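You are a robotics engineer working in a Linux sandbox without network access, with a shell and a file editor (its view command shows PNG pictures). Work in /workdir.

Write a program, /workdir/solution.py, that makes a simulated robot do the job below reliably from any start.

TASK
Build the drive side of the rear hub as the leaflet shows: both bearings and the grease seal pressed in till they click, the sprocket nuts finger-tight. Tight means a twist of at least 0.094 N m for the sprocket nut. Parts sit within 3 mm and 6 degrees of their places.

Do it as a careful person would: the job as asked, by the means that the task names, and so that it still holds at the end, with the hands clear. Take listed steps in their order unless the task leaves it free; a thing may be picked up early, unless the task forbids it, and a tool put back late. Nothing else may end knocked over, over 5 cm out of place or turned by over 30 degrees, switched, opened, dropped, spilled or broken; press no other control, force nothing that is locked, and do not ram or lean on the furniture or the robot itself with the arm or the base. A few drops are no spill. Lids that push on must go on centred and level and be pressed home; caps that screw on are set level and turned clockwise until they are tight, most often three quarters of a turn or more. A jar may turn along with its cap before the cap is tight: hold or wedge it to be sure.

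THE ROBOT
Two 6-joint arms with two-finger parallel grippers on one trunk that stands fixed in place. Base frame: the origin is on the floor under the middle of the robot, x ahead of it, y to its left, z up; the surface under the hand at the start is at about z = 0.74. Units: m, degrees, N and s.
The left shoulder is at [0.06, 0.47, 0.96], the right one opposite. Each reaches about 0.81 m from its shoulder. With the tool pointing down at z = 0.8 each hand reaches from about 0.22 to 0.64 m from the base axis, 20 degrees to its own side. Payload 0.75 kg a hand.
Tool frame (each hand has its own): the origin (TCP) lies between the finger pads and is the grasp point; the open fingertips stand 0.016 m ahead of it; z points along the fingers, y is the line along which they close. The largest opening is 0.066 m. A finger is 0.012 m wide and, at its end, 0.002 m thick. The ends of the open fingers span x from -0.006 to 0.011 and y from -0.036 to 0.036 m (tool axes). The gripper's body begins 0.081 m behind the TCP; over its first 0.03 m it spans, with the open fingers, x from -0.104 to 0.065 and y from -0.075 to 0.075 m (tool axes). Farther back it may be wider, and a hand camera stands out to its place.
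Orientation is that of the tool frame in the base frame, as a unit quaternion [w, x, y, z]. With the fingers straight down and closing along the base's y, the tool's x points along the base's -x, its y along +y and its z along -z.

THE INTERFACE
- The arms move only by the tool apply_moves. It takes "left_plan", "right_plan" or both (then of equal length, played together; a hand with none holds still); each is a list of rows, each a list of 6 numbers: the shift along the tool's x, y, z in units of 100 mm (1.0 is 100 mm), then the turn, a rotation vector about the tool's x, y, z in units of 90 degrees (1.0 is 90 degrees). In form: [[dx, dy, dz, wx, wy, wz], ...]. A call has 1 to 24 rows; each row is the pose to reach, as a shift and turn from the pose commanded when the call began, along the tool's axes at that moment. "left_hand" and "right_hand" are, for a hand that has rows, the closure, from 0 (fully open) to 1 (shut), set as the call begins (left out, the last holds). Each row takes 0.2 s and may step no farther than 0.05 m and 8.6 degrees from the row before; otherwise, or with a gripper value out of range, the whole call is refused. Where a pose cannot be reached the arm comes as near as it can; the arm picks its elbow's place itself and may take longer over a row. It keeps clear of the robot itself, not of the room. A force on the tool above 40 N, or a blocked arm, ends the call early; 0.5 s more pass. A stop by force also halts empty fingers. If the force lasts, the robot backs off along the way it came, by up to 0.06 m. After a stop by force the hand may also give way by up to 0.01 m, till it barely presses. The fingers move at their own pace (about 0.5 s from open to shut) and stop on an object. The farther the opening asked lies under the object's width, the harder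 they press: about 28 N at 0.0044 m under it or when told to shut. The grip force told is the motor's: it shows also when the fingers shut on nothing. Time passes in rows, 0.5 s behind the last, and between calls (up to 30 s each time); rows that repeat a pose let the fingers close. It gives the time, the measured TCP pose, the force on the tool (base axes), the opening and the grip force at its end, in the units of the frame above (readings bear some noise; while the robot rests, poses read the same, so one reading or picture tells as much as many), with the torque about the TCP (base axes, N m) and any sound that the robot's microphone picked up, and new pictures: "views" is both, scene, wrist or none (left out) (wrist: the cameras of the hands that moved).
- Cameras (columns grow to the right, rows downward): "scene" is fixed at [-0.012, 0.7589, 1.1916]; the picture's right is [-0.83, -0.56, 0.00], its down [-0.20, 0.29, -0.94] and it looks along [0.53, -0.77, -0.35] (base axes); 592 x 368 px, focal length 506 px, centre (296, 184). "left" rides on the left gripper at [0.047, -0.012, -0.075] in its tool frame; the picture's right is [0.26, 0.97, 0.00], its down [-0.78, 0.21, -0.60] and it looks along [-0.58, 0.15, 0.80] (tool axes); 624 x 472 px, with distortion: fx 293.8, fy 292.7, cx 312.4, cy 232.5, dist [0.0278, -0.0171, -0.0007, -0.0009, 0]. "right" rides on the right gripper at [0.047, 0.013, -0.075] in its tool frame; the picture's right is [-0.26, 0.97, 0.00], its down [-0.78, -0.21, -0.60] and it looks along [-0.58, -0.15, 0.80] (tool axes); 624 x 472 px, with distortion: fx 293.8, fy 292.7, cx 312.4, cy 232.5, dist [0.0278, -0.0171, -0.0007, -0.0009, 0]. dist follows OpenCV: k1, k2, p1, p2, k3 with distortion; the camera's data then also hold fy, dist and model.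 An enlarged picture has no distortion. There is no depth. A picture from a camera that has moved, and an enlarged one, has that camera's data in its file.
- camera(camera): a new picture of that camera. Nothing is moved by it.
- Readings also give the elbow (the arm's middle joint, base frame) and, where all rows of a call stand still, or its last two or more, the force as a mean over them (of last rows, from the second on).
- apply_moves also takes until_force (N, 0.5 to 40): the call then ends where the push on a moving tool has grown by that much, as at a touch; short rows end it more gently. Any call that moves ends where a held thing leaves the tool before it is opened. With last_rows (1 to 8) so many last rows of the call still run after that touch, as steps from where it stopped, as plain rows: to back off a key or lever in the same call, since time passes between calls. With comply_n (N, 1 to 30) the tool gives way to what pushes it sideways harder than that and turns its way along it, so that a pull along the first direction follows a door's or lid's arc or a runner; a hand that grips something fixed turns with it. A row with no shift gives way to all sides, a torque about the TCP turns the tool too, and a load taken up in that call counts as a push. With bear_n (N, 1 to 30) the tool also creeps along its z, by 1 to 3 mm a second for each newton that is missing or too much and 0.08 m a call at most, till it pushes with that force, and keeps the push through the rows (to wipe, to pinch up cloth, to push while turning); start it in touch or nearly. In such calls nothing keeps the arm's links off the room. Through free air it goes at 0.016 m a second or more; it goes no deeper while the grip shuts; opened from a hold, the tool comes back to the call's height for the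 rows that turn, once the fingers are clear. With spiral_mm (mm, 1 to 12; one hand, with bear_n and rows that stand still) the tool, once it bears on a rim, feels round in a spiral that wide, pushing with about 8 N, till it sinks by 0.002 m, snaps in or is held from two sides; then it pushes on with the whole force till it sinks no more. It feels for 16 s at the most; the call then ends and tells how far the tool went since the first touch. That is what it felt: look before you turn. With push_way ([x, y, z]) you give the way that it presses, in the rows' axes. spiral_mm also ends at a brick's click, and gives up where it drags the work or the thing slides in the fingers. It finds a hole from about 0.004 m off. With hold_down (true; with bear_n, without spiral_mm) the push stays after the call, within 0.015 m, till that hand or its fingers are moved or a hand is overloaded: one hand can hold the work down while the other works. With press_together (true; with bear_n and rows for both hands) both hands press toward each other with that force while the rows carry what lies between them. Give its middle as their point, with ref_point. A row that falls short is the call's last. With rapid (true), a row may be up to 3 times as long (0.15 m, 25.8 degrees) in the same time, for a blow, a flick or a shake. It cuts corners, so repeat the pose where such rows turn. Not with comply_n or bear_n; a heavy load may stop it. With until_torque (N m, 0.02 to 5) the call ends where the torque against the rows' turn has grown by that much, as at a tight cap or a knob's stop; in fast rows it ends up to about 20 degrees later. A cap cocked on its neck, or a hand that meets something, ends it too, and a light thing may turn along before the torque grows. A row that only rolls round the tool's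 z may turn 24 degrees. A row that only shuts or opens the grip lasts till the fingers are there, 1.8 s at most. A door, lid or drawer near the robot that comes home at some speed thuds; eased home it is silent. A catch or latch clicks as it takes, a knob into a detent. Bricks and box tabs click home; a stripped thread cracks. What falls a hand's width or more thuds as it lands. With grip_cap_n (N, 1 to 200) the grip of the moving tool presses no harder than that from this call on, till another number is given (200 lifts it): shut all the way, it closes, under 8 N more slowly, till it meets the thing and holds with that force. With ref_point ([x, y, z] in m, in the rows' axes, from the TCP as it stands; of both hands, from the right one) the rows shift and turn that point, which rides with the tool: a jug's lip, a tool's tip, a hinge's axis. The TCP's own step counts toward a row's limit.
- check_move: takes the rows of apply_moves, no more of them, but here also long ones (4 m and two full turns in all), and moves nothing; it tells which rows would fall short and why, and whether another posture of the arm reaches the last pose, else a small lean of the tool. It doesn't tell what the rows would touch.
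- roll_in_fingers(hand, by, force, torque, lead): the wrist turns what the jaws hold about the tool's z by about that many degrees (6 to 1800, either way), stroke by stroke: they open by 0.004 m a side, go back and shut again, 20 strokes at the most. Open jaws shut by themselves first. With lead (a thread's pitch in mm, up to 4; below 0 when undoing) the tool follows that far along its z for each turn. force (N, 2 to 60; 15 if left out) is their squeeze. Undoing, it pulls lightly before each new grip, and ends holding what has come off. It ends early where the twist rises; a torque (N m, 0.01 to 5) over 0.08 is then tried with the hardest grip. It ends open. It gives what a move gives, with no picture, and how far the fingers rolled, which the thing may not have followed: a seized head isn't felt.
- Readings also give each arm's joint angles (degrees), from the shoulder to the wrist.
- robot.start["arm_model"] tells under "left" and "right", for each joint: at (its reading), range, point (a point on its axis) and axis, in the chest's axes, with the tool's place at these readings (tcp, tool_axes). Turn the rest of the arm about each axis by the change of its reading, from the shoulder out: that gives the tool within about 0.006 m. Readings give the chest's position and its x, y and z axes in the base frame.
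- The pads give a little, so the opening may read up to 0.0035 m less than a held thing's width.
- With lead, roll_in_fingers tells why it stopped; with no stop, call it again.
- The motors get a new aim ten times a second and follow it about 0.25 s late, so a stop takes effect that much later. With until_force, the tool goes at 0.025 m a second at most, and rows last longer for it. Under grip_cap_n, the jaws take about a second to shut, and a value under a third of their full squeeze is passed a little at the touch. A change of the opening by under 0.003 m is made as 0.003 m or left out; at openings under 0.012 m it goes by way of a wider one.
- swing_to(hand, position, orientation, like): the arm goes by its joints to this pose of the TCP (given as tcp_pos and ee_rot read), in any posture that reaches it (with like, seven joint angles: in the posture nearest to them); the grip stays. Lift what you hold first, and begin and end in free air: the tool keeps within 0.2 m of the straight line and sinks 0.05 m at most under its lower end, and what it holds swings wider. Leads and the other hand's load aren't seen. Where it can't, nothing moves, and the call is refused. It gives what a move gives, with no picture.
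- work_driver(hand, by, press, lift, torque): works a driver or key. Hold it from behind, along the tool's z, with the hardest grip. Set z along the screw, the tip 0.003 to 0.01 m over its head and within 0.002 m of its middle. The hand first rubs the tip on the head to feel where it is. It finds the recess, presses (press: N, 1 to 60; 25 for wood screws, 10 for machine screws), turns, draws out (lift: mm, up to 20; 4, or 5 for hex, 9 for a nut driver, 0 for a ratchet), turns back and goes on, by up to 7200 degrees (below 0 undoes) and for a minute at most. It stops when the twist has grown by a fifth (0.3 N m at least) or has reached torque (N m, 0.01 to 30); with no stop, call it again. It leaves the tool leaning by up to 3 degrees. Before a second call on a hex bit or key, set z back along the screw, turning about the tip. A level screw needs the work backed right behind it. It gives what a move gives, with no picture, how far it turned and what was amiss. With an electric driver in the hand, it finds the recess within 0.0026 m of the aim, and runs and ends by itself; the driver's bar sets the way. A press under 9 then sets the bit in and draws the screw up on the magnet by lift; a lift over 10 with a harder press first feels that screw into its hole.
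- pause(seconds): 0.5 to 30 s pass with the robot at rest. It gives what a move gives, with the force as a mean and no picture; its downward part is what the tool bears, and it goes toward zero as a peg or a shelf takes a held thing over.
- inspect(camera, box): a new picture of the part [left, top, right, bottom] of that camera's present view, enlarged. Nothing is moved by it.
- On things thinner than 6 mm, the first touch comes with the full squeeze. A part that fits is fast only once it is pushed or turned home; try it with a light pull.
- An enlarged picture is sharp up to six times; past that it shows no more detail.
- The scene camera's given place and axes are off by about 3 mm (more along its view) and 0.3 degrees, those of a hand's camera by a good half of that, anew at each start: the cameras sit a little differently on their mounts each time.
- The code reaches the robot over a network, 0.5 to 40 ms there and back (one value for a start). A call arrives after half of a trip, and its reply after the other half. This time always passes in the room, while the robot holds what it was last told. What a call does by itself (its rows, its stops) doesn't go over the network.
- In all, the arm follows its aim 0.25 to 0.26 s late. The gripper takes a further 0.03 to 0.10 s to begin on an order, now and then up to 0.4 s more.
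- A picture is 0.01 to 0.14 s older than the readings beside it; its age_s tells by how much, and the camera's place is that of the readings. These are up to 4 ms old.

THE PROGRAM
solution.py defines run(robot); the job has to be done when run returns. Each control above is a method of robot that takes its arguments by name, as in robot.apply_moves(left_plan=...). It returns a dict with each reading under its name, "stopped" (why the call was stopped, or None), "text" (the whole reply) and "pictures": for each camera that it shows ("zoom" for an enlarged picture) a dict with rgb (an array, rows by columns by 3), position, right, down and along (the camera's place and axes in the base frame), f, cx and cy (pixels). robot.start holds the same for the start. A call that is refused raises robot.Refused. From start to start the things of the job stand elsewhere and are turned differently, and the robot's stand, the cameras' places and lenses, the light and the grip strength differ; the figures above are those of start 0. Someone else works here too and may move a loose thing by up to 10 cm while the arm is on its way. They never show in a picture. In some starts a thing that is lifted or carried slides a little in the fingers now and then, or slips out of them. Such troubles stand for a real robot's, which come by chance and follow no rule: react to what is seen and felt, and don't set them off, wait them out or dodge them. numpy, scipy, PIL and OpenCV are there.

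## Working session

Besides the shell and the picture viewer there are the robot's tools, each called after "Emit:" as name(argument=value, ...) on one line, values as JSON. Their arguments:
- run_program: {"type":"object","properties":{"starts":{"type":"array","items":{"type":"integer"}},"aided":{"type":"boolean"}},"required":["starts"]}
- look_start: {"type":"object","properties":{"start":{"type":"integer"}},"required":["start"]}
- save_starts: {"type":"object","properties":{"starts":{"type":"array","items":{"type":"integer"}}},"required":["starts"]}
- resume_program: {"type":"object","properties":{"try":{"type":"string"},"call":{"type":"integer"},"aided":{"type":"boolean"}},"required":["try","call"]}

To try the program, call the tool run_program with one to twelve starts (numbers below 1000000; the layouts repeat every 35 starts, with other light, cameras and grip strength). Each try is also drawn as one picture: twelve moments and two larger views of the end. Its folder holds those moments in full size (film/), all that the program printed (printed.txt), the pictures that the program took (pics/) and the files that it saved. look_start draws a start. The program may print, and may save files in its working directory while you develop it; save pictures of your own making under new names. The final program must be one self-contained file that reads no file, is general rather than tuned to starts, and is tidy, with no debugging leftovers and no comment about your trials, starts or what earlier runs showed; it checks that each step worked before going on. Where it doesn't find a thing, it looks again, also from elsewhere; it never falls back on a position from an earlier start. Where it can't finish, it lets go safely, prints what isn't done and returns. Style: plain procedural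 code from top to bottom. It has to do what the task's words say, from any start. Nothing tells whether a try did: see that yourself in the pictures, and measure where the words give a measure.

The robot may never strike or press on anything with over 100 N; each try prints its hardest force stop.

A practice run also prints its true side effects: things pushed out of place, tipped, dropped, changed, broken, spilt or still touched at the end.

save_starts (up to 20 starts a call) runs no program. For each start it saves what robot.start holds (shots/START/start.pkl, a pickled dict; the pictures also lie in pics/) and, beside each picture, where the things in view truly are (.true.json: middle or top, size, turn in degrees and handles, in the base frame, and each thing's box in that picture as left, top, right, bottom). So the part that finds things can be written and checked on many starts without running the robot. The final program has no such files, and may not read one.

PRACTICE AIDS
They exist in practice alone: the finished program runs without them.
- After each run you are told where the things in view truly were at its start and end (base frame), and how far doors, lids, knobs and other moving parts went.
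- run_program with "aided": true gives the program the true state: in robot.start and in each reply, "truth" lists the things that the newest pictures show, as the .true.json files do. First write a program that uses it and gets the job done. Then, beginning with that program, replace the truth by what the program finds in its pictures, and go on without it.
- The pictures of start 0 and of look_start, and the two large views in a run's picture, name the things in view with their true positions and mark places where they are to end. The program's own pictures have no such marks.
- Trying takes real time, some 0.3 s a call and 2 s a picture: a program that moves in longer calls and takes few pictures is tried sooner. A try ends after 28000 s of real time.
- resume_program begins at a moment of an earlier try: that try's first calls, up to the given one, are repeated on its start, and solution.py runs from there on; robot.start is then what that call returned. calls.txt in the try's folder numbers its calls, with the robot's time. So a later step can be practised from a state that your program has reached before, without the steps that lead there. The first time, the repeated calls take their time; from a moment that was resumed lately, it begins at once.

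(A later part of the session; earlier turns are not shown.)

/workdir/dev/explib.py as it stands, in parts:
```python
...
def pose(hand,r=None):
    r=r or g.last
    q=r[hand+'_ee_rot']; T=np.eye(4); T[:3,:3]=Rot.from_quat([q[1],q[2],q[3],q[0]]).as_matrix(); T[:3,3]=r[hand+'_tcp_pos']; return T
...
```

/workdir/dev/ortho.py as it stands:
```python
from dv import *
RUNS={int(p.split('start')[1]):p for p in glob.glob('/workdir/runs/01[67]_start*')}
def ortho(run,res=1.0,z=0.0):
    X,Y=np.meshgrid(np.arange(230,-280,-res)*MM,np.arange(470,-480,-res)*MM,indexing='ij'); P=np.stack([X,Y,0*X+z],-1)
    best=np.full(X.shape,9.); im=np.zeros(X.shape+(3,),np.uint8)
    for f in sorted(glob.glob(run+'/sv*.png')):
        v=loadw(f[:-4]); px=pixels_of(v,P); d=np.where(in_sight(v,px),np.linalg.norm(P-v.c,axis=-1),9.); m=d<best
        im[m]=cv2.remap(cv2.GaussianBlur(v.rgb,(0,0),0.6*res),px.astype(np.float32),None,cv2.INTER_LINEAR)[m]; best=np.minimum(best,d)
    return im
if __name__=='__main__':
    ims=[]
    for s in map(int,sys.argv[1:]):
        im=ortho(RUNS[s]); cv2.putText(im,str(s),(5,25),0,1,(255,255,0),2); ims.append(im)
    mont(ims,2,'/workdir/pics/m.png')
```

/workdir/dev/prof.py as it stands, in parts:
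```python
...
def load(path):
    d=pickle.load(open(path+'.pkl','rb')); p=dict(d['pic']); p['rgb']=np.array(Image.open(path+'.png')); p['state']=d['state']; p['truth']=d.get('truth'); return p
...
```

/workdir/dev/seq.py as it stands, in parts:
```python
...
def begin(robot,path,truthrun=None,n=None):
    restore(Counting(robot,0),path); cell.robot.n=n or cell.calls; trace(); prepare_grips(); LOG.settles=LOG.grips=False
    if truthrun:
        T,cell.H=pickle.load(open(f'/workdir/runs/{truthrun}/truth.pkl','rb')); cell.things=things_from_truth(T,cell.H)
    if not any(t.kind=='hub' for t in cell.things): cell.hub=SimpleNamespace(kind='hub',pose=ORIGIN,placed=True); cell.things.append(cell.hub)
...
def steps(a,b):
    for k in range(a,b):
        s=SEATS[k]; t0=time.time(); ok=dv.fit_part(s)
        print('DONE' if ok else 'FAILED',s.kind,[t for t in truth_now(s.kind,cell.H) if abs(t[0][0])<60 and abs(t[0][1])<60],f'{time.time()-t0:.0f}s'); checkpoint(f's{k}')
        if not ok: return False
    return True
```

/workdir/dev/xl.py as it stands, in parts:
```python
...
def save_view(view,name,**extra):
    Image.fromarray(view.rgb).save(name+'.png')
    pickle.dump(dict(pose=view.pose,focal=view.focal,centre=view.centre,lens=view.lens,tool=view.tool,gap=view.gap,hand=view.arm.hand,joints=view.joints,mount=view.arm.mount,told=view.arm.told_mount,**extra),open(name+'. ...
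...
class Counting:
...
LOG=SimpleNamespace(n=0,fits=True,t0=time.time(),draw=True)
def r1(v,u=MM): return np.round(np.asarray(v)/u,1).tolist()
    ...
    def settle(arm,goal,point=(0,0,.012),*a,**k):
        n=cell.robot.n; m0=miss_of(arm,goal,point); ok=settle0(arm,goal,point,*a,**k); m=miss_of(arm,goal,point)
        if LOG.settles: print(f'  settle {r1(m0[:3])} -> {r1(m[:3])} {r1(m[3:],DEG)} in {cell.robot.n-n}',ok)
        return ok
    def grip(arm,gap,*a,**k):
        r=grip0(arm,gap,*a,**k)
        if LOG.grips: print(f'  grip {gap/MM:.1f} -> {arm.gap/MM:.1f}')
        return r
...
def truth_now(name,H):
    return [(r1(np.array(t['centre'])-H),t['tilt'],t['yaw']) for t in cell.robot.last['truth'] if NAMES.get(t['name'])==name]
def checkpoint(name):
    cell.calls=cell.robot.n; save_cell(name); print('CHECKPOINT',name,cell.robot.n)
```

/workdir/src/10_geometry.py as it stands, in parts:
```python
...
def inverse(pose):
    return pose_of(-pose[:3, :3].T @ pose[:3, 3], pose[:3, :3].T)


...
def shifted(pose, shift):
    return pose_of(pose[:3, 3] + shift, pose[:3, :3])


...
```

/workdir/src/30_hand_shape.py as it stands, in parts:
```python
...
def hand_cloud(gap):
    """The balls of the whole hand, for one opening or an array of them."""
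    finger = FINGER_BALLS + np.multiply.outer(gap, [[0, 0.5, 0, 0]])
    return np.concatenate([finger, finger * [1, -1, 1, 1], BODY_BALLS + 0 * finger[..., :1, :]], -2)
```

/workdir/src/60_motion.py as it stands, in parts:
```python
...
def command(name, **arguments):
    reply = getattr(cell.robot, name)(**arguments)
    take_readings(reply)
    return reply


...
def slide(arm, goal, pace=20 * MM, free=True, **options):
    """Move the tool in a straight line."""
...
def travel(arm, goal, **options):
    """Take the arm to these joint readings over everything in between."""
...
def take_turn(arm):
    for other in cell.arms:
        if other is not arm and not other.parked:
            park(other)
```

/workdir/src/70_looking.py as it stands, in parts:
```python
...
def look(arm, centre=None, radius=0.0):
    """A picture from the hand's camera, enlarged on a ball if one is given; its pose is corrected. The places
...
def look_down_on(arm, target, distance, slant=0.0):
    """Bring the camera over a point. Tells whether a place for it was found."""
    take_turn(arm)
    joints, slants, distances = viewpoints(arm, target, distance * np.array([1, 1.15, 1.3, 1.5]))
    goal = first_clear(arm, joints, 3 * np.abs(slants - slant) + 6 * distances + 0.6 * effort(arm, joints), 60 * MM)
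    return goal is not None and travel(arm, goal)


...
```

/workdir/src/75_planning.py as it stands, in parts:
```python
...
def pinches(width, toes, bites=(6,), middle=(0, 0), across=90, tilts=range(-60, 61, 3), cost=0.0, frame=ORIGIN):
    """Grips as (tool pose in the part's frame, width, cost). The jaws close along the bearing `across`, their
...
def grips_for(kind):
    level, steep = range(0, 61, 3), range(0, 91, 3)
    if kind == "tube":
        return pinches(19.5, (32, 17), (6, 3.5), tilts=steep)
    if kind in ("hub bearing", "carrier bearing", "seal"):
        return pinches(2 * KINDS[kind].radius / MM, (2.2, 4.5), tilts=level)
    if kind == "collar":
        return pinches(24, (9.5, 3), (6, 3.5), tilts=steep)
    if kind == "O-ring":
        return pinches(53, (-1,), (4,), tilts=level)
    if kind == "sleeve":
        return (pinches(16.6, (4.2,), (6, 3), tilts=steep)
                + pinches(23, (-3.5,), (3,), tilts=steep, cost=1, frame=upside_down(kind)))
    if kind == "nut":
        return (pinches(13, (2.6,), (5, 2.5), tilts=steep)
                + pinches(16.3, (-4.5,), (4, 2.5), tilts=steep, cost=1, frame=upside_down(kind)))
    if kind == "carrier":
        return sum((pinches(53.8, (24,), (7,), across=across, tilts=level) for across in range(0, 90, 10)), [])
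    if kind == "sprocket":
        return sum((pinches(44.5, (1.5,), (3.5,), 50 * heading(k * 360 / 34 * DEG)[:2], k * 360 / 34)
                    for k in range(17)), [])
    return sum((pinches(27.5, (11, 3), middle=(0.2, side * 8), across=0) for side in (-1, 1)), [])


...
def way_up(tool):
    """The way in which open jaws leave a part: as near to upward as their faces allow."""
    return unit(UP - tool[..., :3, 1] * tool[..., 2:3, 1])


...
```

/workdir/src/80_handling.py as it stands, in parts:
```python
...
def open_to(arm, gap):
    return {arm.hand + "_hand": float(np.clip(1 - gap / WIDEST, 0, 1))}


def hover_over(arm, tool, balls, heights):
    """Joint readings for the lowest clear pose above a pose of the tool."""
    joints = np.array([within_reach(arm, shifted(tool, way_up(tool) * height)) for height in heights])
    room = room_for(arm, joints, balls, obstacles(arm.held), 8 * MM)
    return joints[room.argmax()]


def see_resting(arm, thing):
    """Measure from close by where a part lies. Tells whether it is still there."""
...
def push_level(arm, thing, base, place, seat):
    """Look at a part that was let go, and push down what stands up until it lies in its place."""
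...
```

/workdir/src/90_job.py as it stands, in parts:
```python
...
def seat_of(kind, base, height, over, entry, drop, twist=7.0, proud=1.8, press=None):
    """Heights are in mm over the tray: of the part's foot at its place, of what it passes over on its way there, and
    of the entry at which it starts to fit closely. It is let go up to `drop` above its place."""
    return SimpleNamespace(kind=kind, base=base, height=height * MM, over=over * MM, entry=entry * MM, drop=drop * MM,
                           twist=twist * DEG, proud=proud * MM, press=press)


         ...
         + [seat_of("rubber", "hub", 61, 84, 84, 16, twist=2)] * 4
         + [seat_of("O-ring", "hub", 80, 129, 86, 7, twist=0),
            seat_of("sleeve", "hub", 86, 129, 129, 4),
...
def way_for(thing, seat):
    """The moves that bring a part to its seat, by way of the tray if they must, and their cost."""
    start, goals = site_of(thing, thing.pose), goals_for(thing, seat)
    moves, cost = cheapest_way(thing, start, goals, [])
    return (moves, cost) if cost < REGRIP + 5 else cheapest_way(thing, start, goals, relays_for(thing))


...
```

```bash
cd /workdir; cat src/80_handling.py; cat dev/seq.py dev/xl.py dev/tp.py dev/dv.py
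```

```text
# ---------------------------------------------------------------- picking up and setting down

def open_to(arm, gap):
    return {arm.hand + "_hand": float(np.clip(1 - gap / WIDEST, 0, 1))}


def hover_over(arm, tool, balls, heights):
    """Joint readings for the lowest clear pose above a pose of the tool."""
    joints = np.array([within_reach(arm, shifted(tool, way_up(tool) * height)) for height in heights])
    room = room_for(arm, joints, balls, obstacles(arm.held), 8 * MM)
    return joints[room.argmax()]


def see_resting(arm, thing):
    """Measure from close by where a part lies. Tells whether it is still there."""
    kind, middle = KINDS[thing.kind], middle_of(thing.kind, thing.pose)
    view = look(arm, middle, kind.reach + 9 * MM)
    firm = firmness(np.array([3, 3, 2]) * MM, np.array([1, 1, 5]) * DEG, pivot=middle - thing.pose[:3, 3])
    found = fit([view], kind.solids, thing.pose, firm, obstacles(thing), search=view.focal[0] * 0.04,
                reaches=(10, 6, 4, 3))
    if found.share > 0.6:
        sunk = UP * (middle - middle_of(thing.kind, found.pose))[2]
        thing.pose, arm.true.shoulder = shifted(found.pose, sunk), arm.true.shoulder + sunk
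    return found.share > 0.6


def see_held(arm):
    """Measure how the part lies in the hand, in which it may have swung. Tells whether it is still there."""
    kind = KINDS[arm.held.kind]
    view = look(arm, middle_of(arm.held.kind, tool_of(arm) @ arm.grasp), kind.reach + 5 * MM)
    pinch, best = TIP - UP * 4 * MM, None
    for swing in np.array([0, 10, -10, 22, -22, 36, -36]) * DEG:
        pose = view.tool @ pose_of(pinch, spin(1, swing)) @ pose_of(-pinch) @ arm.grasp
        firm = firmness(np.array([2, 0.5, 2]) * MM, np.array([1.5, 5, 1.5]) * DEG, view.tool[:3, :3],
                        carry(view.tool, pinch) - pose[:3, 3])
        found = fit([view], kind.solids, pose, firm, search=view.focal[0] * 0.035, reaches=(12, 7, 4, 3))
        best = found if best is None or found.share > best.share + 0.03 else best
        if best.share > 0.72:
            break
    if best.share > 0.55:
        arm.grasp = inverse(view.tool) @ best.pose
    return best.share > 0.55


def pick_up(arm, thing, number):
    """Take a part, whose pose is already turned to suit the grip of that number, and lift it."""
    kind = KINDS[thing.kind]
    grasp, width = kind.grips[number], kind.widths[number]
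    take_turn(arm)
    goal = hover_over(arm, thing.pose @ grasp, hand_cloud(WIDEST), np.array([35, 50, 70, 90, 120]) * MM)
    travel(arm, goal, **open_to(arm, WIDEST))
    if not see_resting(arm, thing):
        return False
    tool = thing.pose @ grasp
    grip(arm, width + SLACK)
    near = shifted(tool, way_up(tool) * 12 * MM)
    slide(arm, near)
    settle(arm, near, aside=1.2 * MM, along=4 * MM)
    slide(arm, shifted(tool, UP * 1 * MM), pace=5 * MM)
    settle(arm, tool, aside=1.2 * MM, along=0.8 * MM)
    grip(arm, 0)
    if not width - 5 * MM < arm.gap < width + 3 * MM:
        grip(arm, width + SLACK)
        slide(arm, shifted(tool, way_up(tool) * 40 * MM))
        return False
    arm.held, arm.grasp, arm.width = thing, inverse(tool_of(arm)) @ thing.pose, width
    arm.grasp[1, 3] += inverse(grasp)[1, 3] - arm.grasp[1, 3]
    slide(arm, shifted(tool_of(arm), UP * 30 * MM), pace=8 * MM)
    return see_held(arm)


def register(arm, base, point):
    """Shift the arm's frame so that a point of the hub or the carrier is where it is known to be, and note how
    that body is turned."""
    kind = KINDS[base.kind]
    view = look(arm, carry(base.pose, UP * 0.6 * kind.height), 80 * MM)
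    if arm.held:
        arm.held.pose = view.tool @ arm.grasp
    firm = firmness(3 * MM, np.array([0.3, 0.3, 1.5]) * DEG, pivot=point - base.pose[:3, 3])
    found = fit([view], kind.solids, base.pose, firm, obstacles(base), search=view.focal[0] * 0.035, reaches=(7, 4, 3))
    if found.share > 0.5:
        turned = turn_vector(found.pose[:3, :3] @ base.pose[:3, :3].T)[2]
        spot = carry(inverse(base.pose), point)
        base.pose = nudged(base.pose, np.r_[np.zeros(5), turned])
        arm.true.shoulder = arm.true.shoulder + carry(base.pose, spot) - carry(found.pose, spot)
    return found.share > 0.5


def set_down(arm, base, place, seat, release):
    """Lower the held part toward its place on a base, work it in past the seat's entry with a twist, and let go
    `release` above that place."""
    thing = arm.held
    foot = carry(inverse(place), np.r_[middle_of(thing.kind, place)[:2], carry(place, KINDS[thing.kind].skin)[:, 2].min()])

    def spot():
        return carry(base.pose @ place, foot)

    def tool_for(rise, twist=0.0):
        return pose_of(spot() + UP * rise, spin(2, twist)) @ pose_of(-spot()) @ base.pose @ place @ inverse(arm.grasp)

    def rise_now():
        return carry(tool_of(arm) @ arm.grasp, foot)[2] - spot()[2]

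    def hover(rise, aside, along):
        settle(arm, tool_for(rise), carry(arm.grasp, foot), aside, along)

    def work_down(rise, rows):
        rises = np.linspace(rise_now(), rise, rows + 1)[1:]
        twists = seat.twist * np.sin(np.arange(1, rows + 1) * 60 * DEG)
        follow(arm, [within_reach(arm, tool_for(*row)) for row in zip(rises, twists)], free=False)

    over, entry = seat.over - spot()[2], seat.entry - spot()[2]
    depth = min(entry - release, 6 * MM)
    travel(arm, within_reach(arm, tool_for(over + 16 * MM)))
    for attempt in range(5):
        hover(max(rise_now(), over + 8 * MM) if attempt == 0 else entry + 8 * MM, 1.5 * MM, 4 * MM)
        register(arm, base, spot() + UP * entry)
        if not see_held(arm):
            return False
        if rise_now() > entry + 20 * MM:
            hover(over + 6 * MM, 1 * MM, 3 * MM)
            slide(arm, tool_for(entry + 8 * MM), pace=5 * MM)
            register(arm, base, spot() + UP * entry)
        hover(entry + 3 * MM, 0.7 * MM, 1.6 * MM)
        slide(arm, tool_for(entry - 1 * MM), pace=2 * MM, free=False)
        for extra in (1.5 * MM, 4 * MM):
            if rise_now() > entry - 0.7 * depth:
                work_down(entry - depth - extra, 12)
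        see_held(arm)
        print('   in', np.round((carry(tool_of(arm) @ arm.grasp, foot) - spot() - UP * entry) / MM, 1), round(depth / MM, 1))
        if rise_now() < entry - 0.6 * depth:
            break
        slide(arm, tool_for(entry + 9 * MM), pace=5 * MM, free=False)
    else:
        return False
    for extra in (-3 * MM, 1 * MM):
        if rise_now() > release + 4 * MM:
            work_down(release - extra, 6 * math.ceil((rise_now() - release) / (14 * MM)))
    print('   rise', round(rise_now() / MM, 1), round(release / MM, 1))
    let_go(arm, base.pose @ place)
    return True


def put_on_tray(arm, pose):
    """Set the held part down on the tray, and look where it has come to lie."""
    thing = arm.held
    travel(arm, within_reach(arm, shifted(pose, UP * 25 * MM) @ inverse(arm.grasp)))
    if not see_held(arm):
        return False
    tool = pose @ inverse(arm.grasp)
    slide(arm, shifted(tool, UP * 8 * MM), pace=6 * MM)
    settle(arm, shifted(tool, UP * 6 * MM), aside=2 * MM, along=2 * MM)
    slide(arm, shifted(tool, -UP * 3 * MM), pace=2 * MM, free=False)
    follow(arm, [arm.joints], free=False)
    lying = tool_of(arm) @ arm.grasp
    let_go(arm, rested(KINDS[thing.kind], pose[:3, :3], middle_of(thing.kind, lying)), way_up(tool))
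    return see_resting(arm, thing)


def let_go(arm, pose, way=UP):
    arm.held.pose, arm.held = pose, None
    grip(arm, arm.width + SLACK)
    slide(arm, shifted(tool_of(arm), way * 45 * MM), pace=7 * MM)
    grip(arm, WIDEST)


def plan_press(thing, spots, level, gap):
    """The best arm, tool pose and leading corner for pushing one of some spots down to a level, and that spot."""
    azimuth, tilt, roll = (grid.ravel() * DEG for grid in np.meshgrid(range(0, 360, 10), range(9, 58, 3), (0, 180)))
    tools = np.tile(np.eye(4), (len(tilt), 1, 1))
    tools[:, :3, :3] = spin(2, azimuth) @ spin(1, math.pi - tilt) @ spin(2, roll)
    toes = TOES[(tools[:, 2, :3] @ TOES.T).argmin(1)]
    for spot in spots:
        tools[:, :3, 3] = np.r_[spot[:2], level] - np.einsum("nij,nj->ni", tools[:, :3, :3], toes)
        costs = np.array([posture_cost(arm, tools, gap) + 4 * np.sin(tilt) ** 2 + 0.7 * arm.parked for arm in cell.arms])
        order = np.argsort(costs, axis=None)[:min(150, np.isfinite(costs).sum())]
        for side, k in np.array(np.unravel_index(order, costs.shape)).T:
            arm = cell.arms[side]
            path = joints_for(arm.true, np.array([shifted(tools[k], UP * rise * MM) for rise in (1, 12, 25, 45)]))
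            if room_for(arm, path, hand_cloud(gap), obstacles(thing), 3 * MM).min() > 0.8 * MM:
                return arm, tools[k], toes[k], spot
    return None


def press(thing, base, spots, level, gap, forces):
    """Press a part down to a level with the fingertips, `gap` apart about one of these spots, harder and harder
    until it clicks. Returns the arm that did it."""
    plan = plan_press(thing, spots, level, gap)
    if plan is None:
        return None
    arm, tool, toe, spot = plan
    point, proud, clicks = carry(tool, toe), spot[2] - level, cell.clicks
    take_turn(arm)
    travel(arm, within_reach(arm, shifted(tool, UP * (proud + 40 * MM))), **open_to(arm, WIDEST))
    register(arm, base, point)
    grip(arm, gap)
    near = shifted(tool, UP * (proud + 6 * MM))
    slide(arm, shifted(near, UP * 10 * MM), pace=8 * MM)
    settle(arm, near, toe, aside=0.8 * MM, along=3 * MM)
    slide(arm, shifted(near, -UP * 7 * MM), pace=3 * MM, free=False)
    for force in forces:
        for _ in range(6):
            height = carry(tool_of(arm), toe)[2]
            joints = within_reach(arm, shifted(tool, UP * max(height - point[2] - 0.5 * MM, -1 * MM)))
            follow(arm, [joints], free=False, load=-force * jacobian(arm.true, joints, carry(tool_of(arm), toe))[2])
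            if not point[2] + 1 * MM < carry(tool_of(arm), toe)[2] < height - 1 * MM:
                break
        if cell.clicks > clicks or arm.astray:
            break
    print('   pressed', force, np.round(miss_of(arm, tool, toe) / np.r_[[MM] * 3, [DEG] * 3], 1))
    follow(arm, [arm.joints], free=False)
    slide(arm, shifted(tool, UP * (proud + 45 * MM)), pace=8 * MM)
    grip(arm, WIDEST)
    return arm


def see_placed(arm, thing, base, place, seat):
    """Find a part at or over its place. Tells whether it was seen."""
    kind, goal = KINDS[thing.kind], base.pose @ place
    register(arm, base, middle_of(thing.kind, goal))
    goal, screens = base.pose @ place, obstacles(thing)
    middle = middle_of(thing.kind, goal)

    def firm_for(pose):
        return firmness(2 * MM, np.array([5, 5, 3]) * DEG, pivot=middle_of(thing.kind, pose) - pose[:3, 3])

    view = look(arm, middle, kind.reach + 12 * MM)
    found = fit([view], kind.solids, goal, firm_for(goal), screens, view.focal[0] * 0.015, (7, 4, 3))
    if found.share < 0.75:
        highest = seat.entry + kind.height / 2 - middle[2]
        view = look(arm, middle + UP * highest / 2, kind.reach + highest / 2 + 8 * MM)
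        leans = [np.zeros(3)] + [heading(k * 45 * DEG) * tilt * DEG for k in range(8) for tilt in (11, 24)]
        poses = [pose_of(middle + UP * rise, turn(lean)) @ pose_of(-middle) @ goal
                 for rise in np.arange(0, highest + 3 * MM, 4 * MM) for lean in leans]
        found = max(found, best_fit(view, kind.solids, poses, firm_for, screens, view.focal[0] * 0.03),
                    key=lambda each: each.share)
    if found.share > 0.55:
        thing.pose = found.pose
    print('   seen', thing.kind, round(found.share, 2), found.count, np.round(step_between(goal, found.pose) / np.r_[[MM] * 3, [DEG] * 3], 1))
    return found.share > 0.55


def push_level(arm, thing, base, place, seat):
    """Look at a part that was let go, and push down what stands up until it lies in its place."""
    kind = KINDS[thing.kind]
    for attempt in range(7):
        if arm is None or not see_placed(arm, thing, base, place, seat):
            return False
        goal = base.pose @ place
        spots, level = carry(thing.pose, kind.spots), goal[2, 3] + kind.spots[0, 2]
        aside = np.hypot(*(middle_of(thing.kind, thing.pose) - middle_of(thing.kind, goal))[:2])
        if spots[:, 2].max() < level + seat.proud and aside < 2.5 * MM:
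            return True
        if attempt == 6 or aside > 9 * MM:
            return False
        highest = spots[np.argsort(-spots[:, 2])[:len(spots) // 2]]
        arm = press(thing, base, highest, level, 0.0, (4, 7 + 2 * attempt))
from tp import *
from dv import goals_for
import xl
def begin(robot,path,truthrun=None,n=None):
    restore(Counting(robot,0),path); cell.robot.n=n or cell.calls; trace(); prepare_grips(); LOG.settles=LOG.grips=False
    if truthrun:
        T,cell.H=pickle.load(open(f'/workdir/runs/{truthrun}/truth.pkl','rb')); cell.things=things_from_truth(T,cell.H)
    if not any(t.kind=='hub' for t in cell.things): cell.hub=SimpleNamespace(kind='hub',pose=ORIGIN,placed=True); cell.things.append(cell.hub)
def peek(arm,kind,r=.07):
    LOG.n+=1; save_view(dv.look(arm,UP*.09,r),f'f{LOG.n:03d}'); print(f'  f{LOG.n:03d} now',truth_now(kind,cell.H))
def steps(a,b):
    for k in range(a,b):
        s=SEATS[k]; t0=time.time(); ok=dv.fit_part(s)
        print('DONE' if ok else 'FAILED',s.kind,[t for t in truth_now(s.kind,cell.H) if abs(t[0][0])<60 and abs(t[0][1])<60],f'{time.time()-t0:.0f}s'); checkpoint(f's{k}')
        if not ok: return False
    return True
"""exploration helpers on top of src"""
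from dv import *
import dv
NAMES={'distance tube':'tube','hub bearing':'hub bearing','cush rubber':'rubber','sealing ring':'O-ring','flanged sleeve':'sleeve','sprocket carrier':'carrier','carrier bearing':'carrier bearing','grease seal':'seal','axle collar':'collar','rear sprocket':'sprocket','sprocket nut':'nut','bearing driver':'driver'}
U6=np.r_[[MM]*3,[DEG]*3]
def save_view(view,name,**extra):
    Image.fromarray(view.rgb).save(name+'.png')
    pickle.dump(dict(pose=view.pose,focal=view.focal,centre=view.centre,lens=view.lens,tool=view.tool,gap=view.gap,hand=view.arm.hand,joints=view.joints,mount=view.arm.mount,told=view.arm.told_mount,**extra),open(name+'.pkl','wb'))
def report():
    for a in cell.arms:
        if a.sightings:
            M=np.array([step_between(ORIGIN,tool_of(a,j)@a.mount@s) for j,s,f in a.sightings])
            print(a.hand,len(M),'res',np.round(M.std(0)/U6,2))
def hub_truth(truth):
    return np.r_[np.array([t for t in truth if t['name']=='sealing ring'][0]['centre'][:2])-[.07,.3],.749]
def save_cell(name):
    r=cell.robot; del cell.robot
    pickle.dump(vars(cell),open(name+'.cell','wb')); cell.robot=r
class Counting:
    def __init__(s,robot,n=0): s.r=robot; s.n=n; s.start=robot.start; s.Refused=robot.Refused; s.last=robot.start
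    def __getattr__(s,k):
        f=getattr(s.r,k)
        def g(**a):
            s.n+=1; r=f(**a)
            if 'truth' in r: s.last=r
            extra=[l for l in r.get('text','').split('\n') if not any(l.startswith(p) for p in ('time_s','left_','right_','left joints','right joints','chest','picture','zoom','camera','stops so far'))and l.strip()]
            if (extra or r.get('stopped')) and k not in('inspect','camera'): print('  !!',s.n,k,' | '.join(extra)[:160])
            return r
        return g
def restore(robot,path):
    vars(cell).update(pickle.load(open('/workdir/runs/'+path+'.cell','rb'))); cell.robot=robot
    if not hasattr(cell,'clicks'): cell.clicks=0
    for a in cell.arms: a.read_mount=None
# ---- tracing of the src functions
LOG=SimpleNamespace(n=0,fits=True,t0=time.time(),draw=True)
def r1(v,u=MM): return np.round(np.asarray(v)/u,1).tolist()
def trace():
    look0,fit0,settle0,grip0=dv.look,dv.fit,dv.settle,dv.grip
    def fit(views,solids,pose,firm,*a,**k):
        f=fit0(views,solids,pose,firm,*a,**k); nm=[n for n,K in KINDS.items() if K.solids is solids]; nm=nm[0] if nm else 'hub'
        if LOG.fits and sys._getframe(1).f_code.co_name in LOG.callers:
            LOG.n+=1; d=step_between(pose,f.pose); v=views[0]
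            (print if LOG.loud else LOG.quiet)(f'  f{LOG.n:03d} {sys._getframe(1).f_code.co_name} {nm} share {f.share:.2f} n{f.count} d {r1(d[:3])} {r1(d[3:],DEG)}')
            if LOG.draw:
                Image.fromarray(overlay(v,[(solids,f.pose,a[0] if a else ())],dot=1)).save(f'f{LOG.n:03d}.png'); save_view(v,f'v{LOG.n:03d}',kind=nm,guess=pose,found=f.pose)
        return f
    def settle(arm,goal,point=(0,0,.012),*a,**k):
        n=cell.robot.n; m0=miss_of(arm,goal,point); ok=settle0(arm,goal,point,*a,**k); m=miss_of(arm,goal,point)
        if LOG.settles: print(f'  settle {r1(m0[:3])} -> {r1(m[:3])} {r1(m[3:],DEG)} in {cell.robot.n-n}',ok)
        return ok
    def grip(arm,gap,*a,**k):
        r=grip0(arm,gap,*a,**k)
        if LOG.grips: print(f'  grip {gap/MM:.1f} -> {arm.gap/MM:.1f}')
        return r
    dv.fit,dv.settle,dv.grip=fit,settle,grip; globals().update(fit=fit,settle=settle,grip=grip)
LOG.callers={'see_resting','see_held','register','run','see_placed','<listcomp>','best_fit'}; LOG.settles=LOG.grips=True; LOG.loud=False; LOG.quiet=lambda s: open('fits.txt','a').write(s+'\n')
def truth_now(name,H):
    return [(r1(np.array(t['centre'])-H),t['tilt'],t['yaw']) for t in cell.robot.last['truth'] if NAMES.get(t['name'])==name]
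def checkpoint(name):
    cell.calls=cell.robot.n; save_cell(name); print('CHECKPOINT',name,cell.robot.n)
from xl import *
from ortho import RUNS
import dv
def things_from_truth(T,H):
    out=[]
    for t in T:
        k=NAMES[t['name']]; c=np.array(t['centre'])-H; tl=t['tilt']*DEG
        R=spin(1,tl*np.sign(c[0]) if t['tilt']<60 else tl)@spin(2,t['yaw']*DEG if KINDS[k].folds else 0)
        if k=='sprocket': R=np.eye(3)
        p=pose_of(c,R)@pose_of((0,0,-KINDS[k].height/2))
        if t['tilt']==0 and k not in('sprocket','O-ring'): p[2,3]=float(floor_under(p[:3,3]))
        out.append(SimpleNamespace(kind=k,pose=p,tilt=t['tilt'],placed=False))
    out.append(SimpleNamespace(kind='driver',pose=pose_of((-.14,.3,0)),tilt=0,placed=False))
    return out
STEPS=[('tube',27.5,40),('hub bearing',74,13),('rubber',61,14),('rubber',61,14),('rubber',61,14),('rubber',61,14),('O-ring',80,6),('sleeve',86,4),('carrier',68.8,2),('carrier bearing',88.5,20),('seal',100.5,8),('collar',100.5,8),('sprocket',90.4,17),('nut',106,0),('nut',106,0),('nut',106,0)]
def goals_for(kind,z):
    taken=[t.pose[:2,3] for t in cell.things if t.placed and t.kind==kind]
    if kind=='rubber': G=[pose_of(44*MM*heading(k*90*DEG)+UP*z*MM,spin(2,k*90*DEG)) for k in range(4)]
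    elif kind=='nut': G=[pose_of(50*MM*heading(k*90*DEG)+UP*z*MM,spin(2,a*DEG)) for k in range(4) for a in (0,15,30,45)]
    elif kind=='sprocket': G=[pose_of(UP*z*MM,spin(2,a*DEG)) for a in (0,90)]
    else: G=[pose_of(UP*z*MM)]
    return [g for g in G if all(np.linalg.norm(g[:2,3]-p)>.01 for p in taken)]
if __name__=='__main__':
  prepare_grips(); ONLY=os.environ.get('ONLY')
  for s in map(int,sys.argv[1:]):
    vars(cell).update(pickle.load(open(RUNS[s]+'/cal.cell','rb'))); T,H=pickle.load(open(RUNS[s]+'/truth.pkl','rb')); cell.things=things_from_truth(T,H)+[SimpleNamespace(kind='hub',pose=ORIGIN,placed=True)]; print('==',s,H[:2])
    for kind,z,drop in STEPS:
        th=[t for t in cell.things if t.kind==kind and not t.placed][0]; t0=time.time()
        if ONLY and kind not in ONLY.split(','): th.pose=goals_for(kind,z)[0]; th.placed=True; continue
        G=[site_of(th,g,drop*MM) for g in goals_for(kind,z)]; st=site_of(th,th.pose)
        mv,c=cheapest_way(th,st,G,[])
        if mv:
            side,g,a,b=mv[0]; K=KINDS[kind]; ta=a.cost[side,:,g].argmin(); tb=b.cost[side,:,g].argmin(); A=a.pose@K.turns[ta]@K.grips[g]; B=b.pose@K.turns[tb]@K.grips[g]
            print(f'{kind:16s} t{th.tilt:<3} {HANDS[side]:5s} cost {c-5:.1f} tilt {angle_between(A[:3,2],-UP)/DEG:.0f}/{angle_between(B[:3,2],-UP)/DEG:.0f} cam {B[2,0]:+.1f} rise {b.rise[side,tb,g]/MM:.0f} elbow {joints_for(cell.arms[side].true,A)[2]/DEG:.0f}/{joints_for(cell.arms[side].true,B)[2]/DEG:.0f} {time.time()-t0:.1f}s')
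            th.pose=b.pose
        else: print(f'{kind:16s} t{th.tilt:<3} NONE',np.round(th.pose[:3,3]/MM),[np.isfinite(x).sum() for x in st.cost],[sum(np.isfinite(g.cost[k]).sum() for g in G) for k in (0,1)],f'{time.time()-t0:.1f}s'); th.pose=G[0].pose
        th.placed=True
"""dev helpers: load the src modules into one namespace, draw overlays"""
import sys, glob, pickle, os, time, json
sys.path.insert(0,'/workdir'); sys.path.insert(0,'/workdir/dev')
from PIL import Image
from tools_view import mont
for _f in sorted(glob.glob('/workdir/src/*.py')):
    exec(compile(open(_f).read(),_f,'exec'),globals())
np.set_printoptions(precision=4, suppress=True, linewidth=200, legacy='1.25')
def loadv(path):
    d=pickle.load(open(path+'.pkl','rb')); p=dict(d['pic']); p['rgb']=np.array(Image.open(path+'.png').convert('RGB'))
    v=view_of(p); v.state=d['state']; v.truth=d.get('truth'); return v
def overlay(view,items,scale=1,crop=None,gamma=0.8,dot=2):
    im=(255*(view.rgb/255.)**gamma).astype(np.uint8)
    o=np.zeros(2)
    if crop is not None:
        x0,y0,x1,y1=[int(c) for c in crop]; im=cv2.getRectSubPix(im,(x1-x0,y1-y0),((x0+x1-1)/2,(y0+y1-1)/2)); o=np.array([x0,y0])
    im=cv2.resize(im,None,fx=scale,fy=scale,interpolation=cv2.INTER_CUBIC)
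    cols=[(255,0,0),(0,255,0),(0,255,255),(255,0,255),(255,255,0)]
    for k,it in enumerate(items):
        pts,tan=outline(view,it[0],it[1],it[2] if len(it)>2 else (),most=3000)
        for u in pixels_of(view,carry(it[1],pts)):
            x,y=(u-o+0.5)*scale-0.5
            if 0<=x<im.shape[1]-1 and 0<=y<im.shape[0]-1: im[int(round(y)):int(round(y))+dot,int(round(x)):int(round(x))+dot]=cols[k%5]
    return im
def tcp_of(state,hand):
    q=state[hand+'_ee_rot']; return pose_of(state[hand+'_tcp_pos'],Rotation.from_quat([q[1],q[2],q[3],q[0]]).as_matrix())
def loadw(path,mask=True):
    d=pickle.load(open(path+'.pkl','rb')); rgb=np.array(Image.open(path+'.png').convert('RGB'))
    v=view_of(dict(rgb=rgb,right=[1,0,0],down=[0,1,0],along=[0,0,1],position=[0,0,0],f=1,cx=0,cy=0))
    for k,x in d.items(): setattr(v,k,x)
    if mask: mask_fingers(v,v.tool,v.gap)
    return v
def truth_of(start):
    T={}
    for c in ('scene','left','right'):
        for t in json.load(open(f'/workdir/shots/{start}/pics/000_{c}.true.json'))['things']: T[(t['name'],)+tuple(t['centre'])]=t
    return list(T.values())
```

```bash
cd /workdir; cat runs/033_start0/printed.txt | tail -20; tail -30 runs/033_start0/calls.txt | cut -c1-220; cat dev/m.py
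```

```text
CHECKPOINT s5 261
== O-ring left [ 0.  0. 80.] cost 0.5 1.4 tilt 33 roll 0 rise 4
Traceback (most recent call last):
  File "solution.py", line 5, in run
    steps(5,13)
    ~~~~~^^^^^^
  File "/workdir/dev/seq.py", line 13, in steps
    s=SEATS[k]; t0=time.time(); ok=dv.fit_part(s)
                                   ~~~~~~~~~~~^^^
  File "/workdir/src/90_job.py", line 93, in fit_part
    done, loose = move_part(thing, seat, moves[0]), [thing]
                  ~~~~~~~~~^^^^^^^^^^^^^^^^^^^^^^^
  File "/workdir/src/90_job.py", line 69, in move_part
    assert pick_up(arm, thing, number)
           ~~~~~~~^^^^^^^^^^^^^^^^^^^^
AssertionError
246 332.9 s apply_moves
247 332.9 s inspect
248 338.7 s apply_moves
249 343.6 s apply_moves
250 343.6 s inspect
251 344.2 s inspect
252 345.5 s apply_moves
253 346.2 s apply_moves
254 347.4 s apply_moves
255 350.3 s apply_moves
256 350.3 s inspect
257 351.7 s apply_moves
258 353.6 s apply_moves
259 354.6 s apply_moves
260 354.6 s inspect
261 355.3 s inspect
262 360.0 s apply_moves
263 364.8 s apply_moves
264 369.5 s apply_moves
265 369.5 s inspect
266 371.1 s apply_moves
267 372.0 s apply_moves
268 373.1 s apply_moves
269 373.8 s apply_moves
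270 374.5 s apply_moves
271 375.3 s apply_moves
272 376.0 s apply_moves
273 377.6 s apply_moves
274 378.3 s apply_moves
275 379.2 s apply_moves
import sys; sys.path.insert(0,'/workdir/dev')
from dv import *
run,w,cols=sys.argv[1],int(sys.argv[2]),int(sys.argv[3])
fs=[f for p in sys.argv[4:] for f in sorted(glob.glob(f'/workdir/runs/{run}/{p}.png'))]
ims=[]
for f in fs:
    i=np.array(Image.open(f).convert('RGB')); i=cv2.resize((255*(i/255.)**0.8).astype(np.uint8),(w,w*i.shape[0]//i.shape[1]),interpolation=cv2.INTER_AREA)
    cv2.putText(i,os.path.basename(f)[:-4],(3,12),0,0.4,(255,255,0),1); ims.append(i)
mont(ims,cols,'/workdir/pics/m.png'); print(len(ims))
```

```bash
cd /workdir; cat > solution.py <<'E'
import sys; sys.path.insert(0,'/workdir/dev')
from seq import *
def run(robot):
    begin(robot,'033_start0/s5')
    seat=SEATS[6]; thing=[t for t in cell.things if t.kind=='O-ring'][0]; kind=KINDS['O-ring']
    moves,_=way_for(thing,seat); side,number,here,there=moves[0]; arm=cell.arms[side]
    thing.pose=thing.pose@kind.turns[here.cost[side,:,number].argmin()]
    grasp,width=kind.grips[number],kind.widths[number]
    take_turn(arm)
    travel(arm,hover_over(arm, thing.pose @ grasp, hand_cloud(WIDEST), np.array([35, 50, 70, 90, 120]) * MM), **open_to(arm, WIDEST))
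    print(see_resting(arm,thing), r1(thing.pose[:3,3]))
    tool = thing.pose @ grasp
    grip(arm, width + SLACK)
    near = shifted(tool, way_up(tool) * 12 * MM)
    slide(arm, near); settle(arm, near, aside=1.2 * MM, along=4 * MM)
    slide(arm, shifted(tool, UP * 1 * MM), pace=5 * MM); settle(arm, tool, aside=1.2 * MM, along=0.8 * MM)
    checkpoint('a')
    def pk(tag):
        LOG.n+=1; save_view(dv.look(arm,thing.pose[:3,3],.034),f'g{LOG.n:03d}'); r=cell.robot.last
        print(tag,LOG.n,r1(arm.gap),r[arm.hand+'_gripper_force'],truth_now('O-ring',cell.H))
    pk('open')
    for f in (1,2,3,5,8):
        grip(arm,0,f); pk(f)
E
```

```text
(no output)
```

Emit:
resume_program(try="033_start0", call=261, aided=true)

```text
start 0: the program crashed; ended at 374 s after 9 calls; force stops 0; side effects: none; picture: runs/034_start0/film.png
truly, at the start (base frame, m): distance tube middle [0.63, 0.356, 0.772], turned -63.0 degrees; sealing ring middle [0.6, 0.3, 0.765], turned -90.0 degrees; cush rubber middle [0.46, 0.147, 0.759], turned 121.0 degrees; cush rubber middle [0.473, 0.337, 0.759], turned -98.0 degrees; cush rubber middle [0.503, 0.24, 0.759], turned 101.0 degrees; cush rubber middle [0.393, 0.245, 0.759], turned 92.0 degrees; flanged sleeve middle [0.356, 0.146, 0.756], turned -144.0 degrees; sprocket carrier middle [0.575, -0.185, 0.769], turned -90.0 degrees; axle collar middle [0.346, 0.085, 0.759], turned 138.0 degrees; rear sprocket middle [0.423, -0.27, 0.762], turned -90.0 degrees; hub bearing middle [0.643, 0.251, 0.755], turned 49.0 degrees; carrier bearing middle [0.657, -0.305, 0.753], turned -119.0 degrees; grease seal middle [0.517, -0.301, 0.753], turned 2.0 degrees; sprocket nut middle [0.404, 0.067, 0.754], turned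 -90.0 degrees; sprocket nut middle [0.351, -0.093, 0.754], turned -132.0 degrees; sprocket nut middle [0.561, 0.16, 0.754], turned -86.0 degrees
truly, at the end (base frame, m): sealing ring middle [0.6, 0.3, 0.765], turned -90.0 degrees; cush rubber middle [0.53, 0.045, 0.819], turned 91.0 degrees; cush rubber middle [0.53, -0.044, 0.827], turned -90.0 degrees; cush rubber middle [0.575, 0.001, 0.819], turned 2.0 degrees; cush rubber middle [0.486, 0.001, 0.819], turned -180.0 degrees; flanged sleeve middle [0.356, 0.146, 0.756], turned -144.0 degrees; sprocket carrier middle [0.575, -0.185, 0.769], turned -90.0 degrees; axle collar middle [0.346, 0.085, 0.759], turned 138.0 degrees; rear sprocket middle [0.423, -0.27, 0.762], turned -90.0 degrees; hub bearing middle [0.53, 0.0, 0.828], turned 33.0 degrees; carrier bearing middle [0.657, -0.305, 0.753], turned -119.0 degrees; grease seal middle [0.517, -0.301, 0.753], turned 2.0 degrees; sprocket nut middle [0.404, 0.067, 0.754], turned -90.0 degrees; sprocket nut middle [0.351, -0.093, 0.754], turned -132.0 degrees; sprocket nut middle [0.561, 0.16, 0.754], turned -86.0 degrees; sprocket nut middle [0.577, 0.124, 0.754], turned 99.0 degrees
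True [69.6, 301.2, 14.5]
CHECKPOINT a 269
Traceback (most recent call last):
  File "solution.py", line 21, in run
    pk('open')
    ~~^^^^^^^^
  File "solution.py", line 20, in pk
    print(tag,LOG.n,r1(arm.gap),r[arm.hand+'_gripper_force'],truth_now('O-ring',cell.H))
                                ~^^^^^^^^^^^^^^^^^^^^^^^^^^^
KeyError: 'left_gripper_force'
```

```bash
cd /workdir; cat runs/033_start0/printed.txt | head -20; cat runs/032_start0/printed.txt | cut -c1-250; python3 - <<'E'
import pickle
d=pickle.load(open('/workdir/shots/0/start.pkl','rb')); print(d.keys())
E
```

```text
== rubber left [-143.    7.    0.] cost 0.2 0.2 tilt 12 roll 0 rise 0
== rubber right [ -0. -44.  61.] cost 0.3 2.1 tilt 27 roll 0 rise 14
   in [-1.3  0.1 -9.5] 6.0
   rise 13.5 14.0
   seen rubber 0.93 362 [-1.4 -0.2  0.9  0.   0.2  0.1]
DONE rubber [([0.0, 45.0, 70.0], 0, 91.0), ([-1.0, -44.0, 70.0], 0, -90.0), ([45.0, 1.0, 70.0], 0, 2.0), ([-44.0, 1.0, 70.0], 0, -180.0)] 95s
CHECKPOINT s5 261
== O-ring left [ 0.  0. 80.] cost 0.5 1.4 tilt 33 roll 0 rise 4
Traceback (most recent call last):
  File "solution.py", line 5, in run
    steps(5,13)
    ~~~~~^^^^^^
  File "/workdir/dev/seq.py", line 13, in steps
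    s=SEATS[k]; t0=time.time(); ok=dv.fit_part(s)
                                   ~~~~~~~~~~~^^^
  File "/workdir/src/90_job.py", line 93, in fit_part
== rubber left cost 6.4 tilt 39 roll 15 rise 4
   in [ -0.6  -0.2 -10.1] 6.0
   rise 0.7 4.0
   seen rubber 0.87 415 [-0.6 -0.6  0.8 -0.2 -0.1  0. ]
DONE rubber [([0.0, 45.0, 70.0], 0, 91.0), ([44.0, 0.0, 70.0], 0, 0.0), ([-44.0, 1.0, 70.0], 0, -180.0)] 60s
CHECKPOINT s4 217
Traceback (most recent call last):
  File "solution.py", line 5, in run
    steps(4,13)
    ~~~~~^^^^^^
  File "/workdir/dev/seq.py", line 13, in steps
    s=SEATS[k]; t0=time.time(); ok=dv.fit_part(s)
                                   ~~~~~~~~~~~^^^
  File "/workdir/src/90_job.py", line 83, in fit_part
    arm, place = move_part(thing, seat)
                 ~~~~~~~~~^^^^^^^^^^^^^
  File "/workdir/src/90_job.py", line 58, in move_part
    side, number, here, there = moves[0]
                                ~~~~~^^^
IndexError: list index out of range
dict_keys(['stopped', 'text', 'time_s', 'left_tcp_pos', 'left_ee_rot', 'left_wrist_force', 'left_wrist_torque', 'left_finger_gap', 'left_gripper_force', 'left_joint angles', 'left_elbow', 'right_tcp_pos', 'right_ee_rot', 'right_wrist_force', 'right_wrist_torque', 'right_finger_gap', 'right_gripper_force', 'right_joint angles', 'right_elbow', 'chest position', 'chest axes', 'pictures', 'arm_model'])
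```

```bash
cd /workdir; python3 - <<'E'
import re
s=open('solution.py').read()
s=s.replace("    seat=SEATS[6];","""    th=[t for t in cell.things if t.kind=='rubber' and t.pose[1,3]<-.03][0]; arm=cell.arms[1]
    place=inverse(cell.hub.pose)@th.pose
    look_down_on(arm,th.pose[:3,3],.17)
    print(push_level(arm,th,cell.hub,place,SEATS[5]),truth_now('rubber',cell.H)); th.pose=cell.hub.pose@place
    checkpoint('s5')
    seat=SEATS[6];""").replace("r=cell.robot.last","r=command('pause',seconds=.5)")
open('solution.py','w').write(s)
E
```

```text
(no output)
```

Emit:
resume_program(try="033_start0", call=261, aided=true)

```text
start 0: the program ran to its end; ended at 417 s after 49 calls; force stops 0; side effects: hub ring is still touched; picture: runs/035_start0/film.png
truly, at the start (base frame, m): distance tube middle [0.63, 0.356, 0.772], turned -63.0 degrees; sealing ring middle [0.6, 0.3, 0.765], turned -90.0 degrees; cush rubber middle [0.46, 0.147, 0.759], turned 121.0 degrees; cush rubber middle [0.473, 0.337, 0.759], turned -98.0 degrees; cush rubber middle [0.503, 0.24, 0.759], turned 101.0 degrees; cush rubber middle [0.393, 0.245, 0.759], turned 92.0 degrees; flanged sleeve middle [0.356, 0.146, 0.756], turned -144.0 degrees; sprocket carrier middle [0.575, -0.185, 0.769], turned -90.0 degrees; axle collar middle [0.346, 0.085, 0.759], turned 138.0 degrees; rear sprocket middle [0.423, -0.27, 0.762], turned -90.0 degrees; hub bearing middle [0.643, 0.251, 0.755], turned 49.0 degrees; carrier bearing middle [0.657, -0.305, 0.753], turned -119.0 degrees; grease seal middle [0.517, -0.301, 0.753], turned 2.0 degrees; sprocket nut middle [0.404, 0.067, 0.754], turned -90.0 degrees; sprocket nut middle [0.351, -0.093, 0.754], turned -132.0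 degrees; sprocket nut middle [0.561, 0.16, 0.754], turned -86.0 degrees
truly, at the end (base frame, m): sealing ring middle [0.601, 0.3, 0.765], turned -91.0 degrees; cush rubber middle [0.53, 0.045, 0.819], turned 91.0 degrees; cush rubber middle [0.531, -0.043, 0.819], turned -92.0 degrees; cush rubber middle [0.575, 0.001, 0.819], turned 2.0 degrees; cush rubber middle [0.487, 0.001, 0.819], turned -180.0 degrees; flanged sleeve middle [0.356, 0.146, 0.756], turned -144.0 degrees; sprocket carrier middle [0.575, -0.185, 0.769], turned -90.0 degrees; axle collar middle [0.346, 0.085, 0.759], turned 138.0 degrees; rear sprocket middle [0.423, -0.27, 0.762], turned -90.0 degrees; hub bearing middle [0.53, 0.0, 0.828], turned 33.0 degrees; carrier bearing middle [0.657, -0.305, 0.753], turned -119.0 degrees; sprocket nut middle [0.404, 0.067, 0.754], turned -90.0 degrees; bearing driver middle [0.39, 0.3, 0.78], turned -90.0 degrees; rear hub middle [0.53, 0.0, 0.813], turned -90.0 degrees; hub job board middle [0.495, 0.0, 0.754], turned -90.0 degrees; leaflet middle [0.853, 0.016, 0.873], turned -99.0 degrees
   seen rubber 0.69 416 [  2.2   0.5  24.5   3.8 -11.7  -0.3]
   pressed 7 [ 0.7  1.5  1.1  0.5 -0.  -0.2]
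   seen rubber 0.9 323 [ 0.9  0.9  1.   0.1  0.2 -2.2]
True [([0.0, 45.0, 70.0], 0, 91.0), ([1.0, -43.0, 70.0], 0, -92.0), ([45.0, 1.0, 70.0], 0, 2.0), ([-44.0, 1.0, 70.0], 0, -180.0)]
CHECKPOINT s5 285
True [69.5, 301.1, 14.5]
CHECKPOINT a 293
open 10 61.1 0.0 [([70.0, 300.0, 16.0], 0, -90.0)]
1 11 52.4 2.3 [([71.0, 301.0, 16.0], 0, -91.0)]
2 12 52.4 3.2 [([71.0, 300.0, 16.0], 0, -91.0)]
3 13 52.7 2.3 [([71.0, 300.0, 16.0], 0, -91.0)]
5 14 52.7 3.0 [([71.0, 300.0, 16.0], 0, -91.0)]
8 15 52.4 8.1 [([71.0, 300.0, 16.0], 0, -91.0)]
```

```bash
cd /workdir; python3 dev/m.py 035_start0 520 3 'g01[0-5]'
```

```text
6
```

View /workdir/pics/m.png

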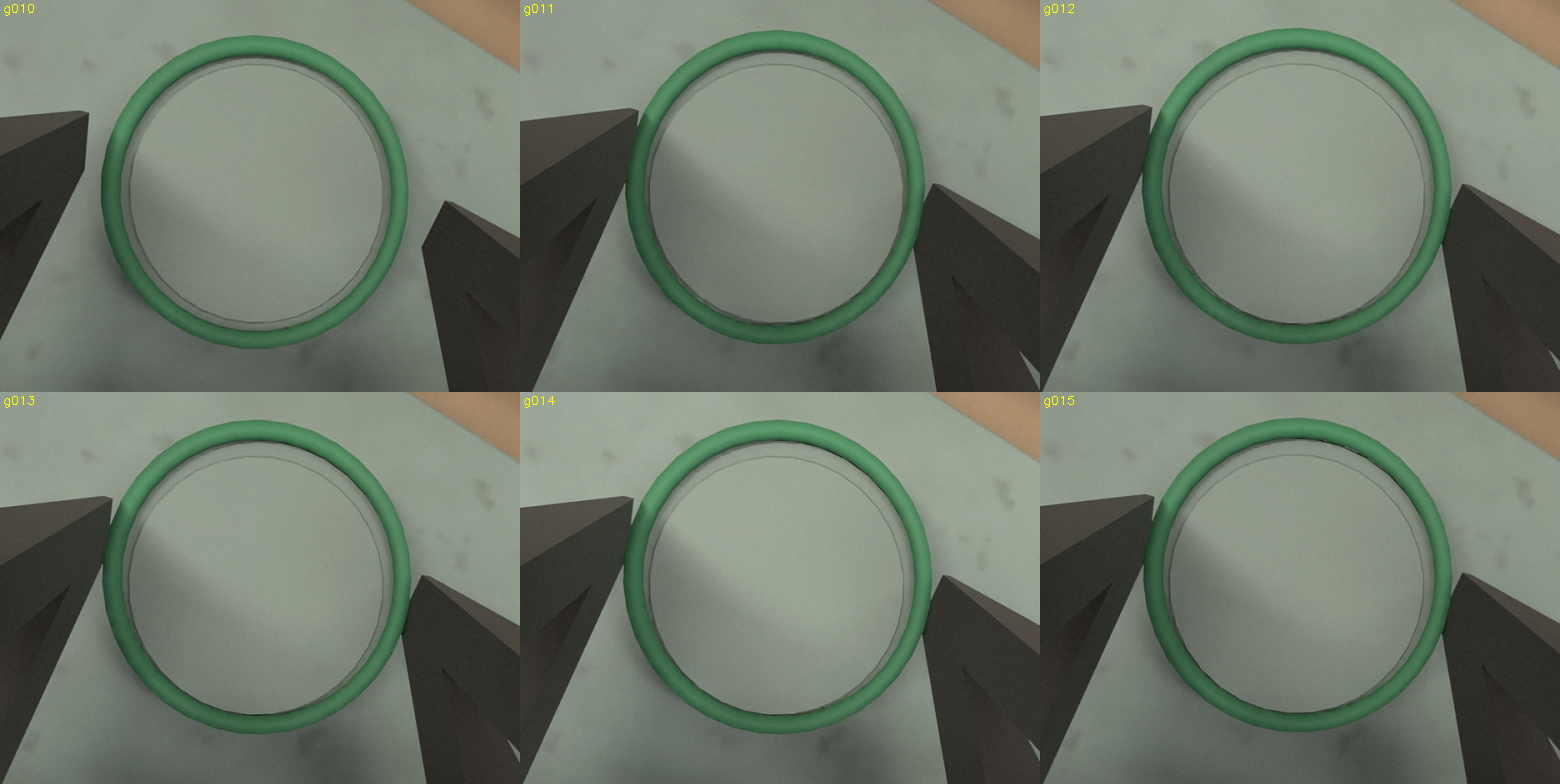

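```bash
cd /workdir; python3 - <<'E'
def sub(f,a,b):
    s=open(f).read(); assert s.count(a)==1,(f,a,s.count(a)); open(f,'w').write(s.replace(a,b))
sub('src/75_planning.py','pinches(53, (-1,), (4,), tilts=level)','pinches(53, (-1.5,), (7.5,), tilts=level)')
sub('src/80_handling.py','    grip(arm, 0)\n','    grip(arm, 0, 6 if thing.kind == "O-ring" else 200)\n')
sub('src/90_job.py','seat_of("O-ring", "hub", 80, 129, 86, 7, twist=0)','seat_of("O-ring", "hub", 80, 129, 87, 7, twist=0, proud=1.5)')
E
cat > dev/ed.py <<'E'
def sub(f,a,b):
    f=f if '/' in f or f.startswith('solution') else __import__('glob').glob(f'/workdir/src/{f}_*.py')[0]
    s=open(f).read(); assert s.count(a)==1,(f,a,s.count(a)); open(f,'w').write(s.replace(a,b))
E
cat > solution.py <<'E'
import sys; sys.path.insert(0,'/workdir/dev')
from seq import *
def run(robot):
    begin(robot,'035_start0/s5')
    steps(6,13)
E
```

```text
(no output)
```

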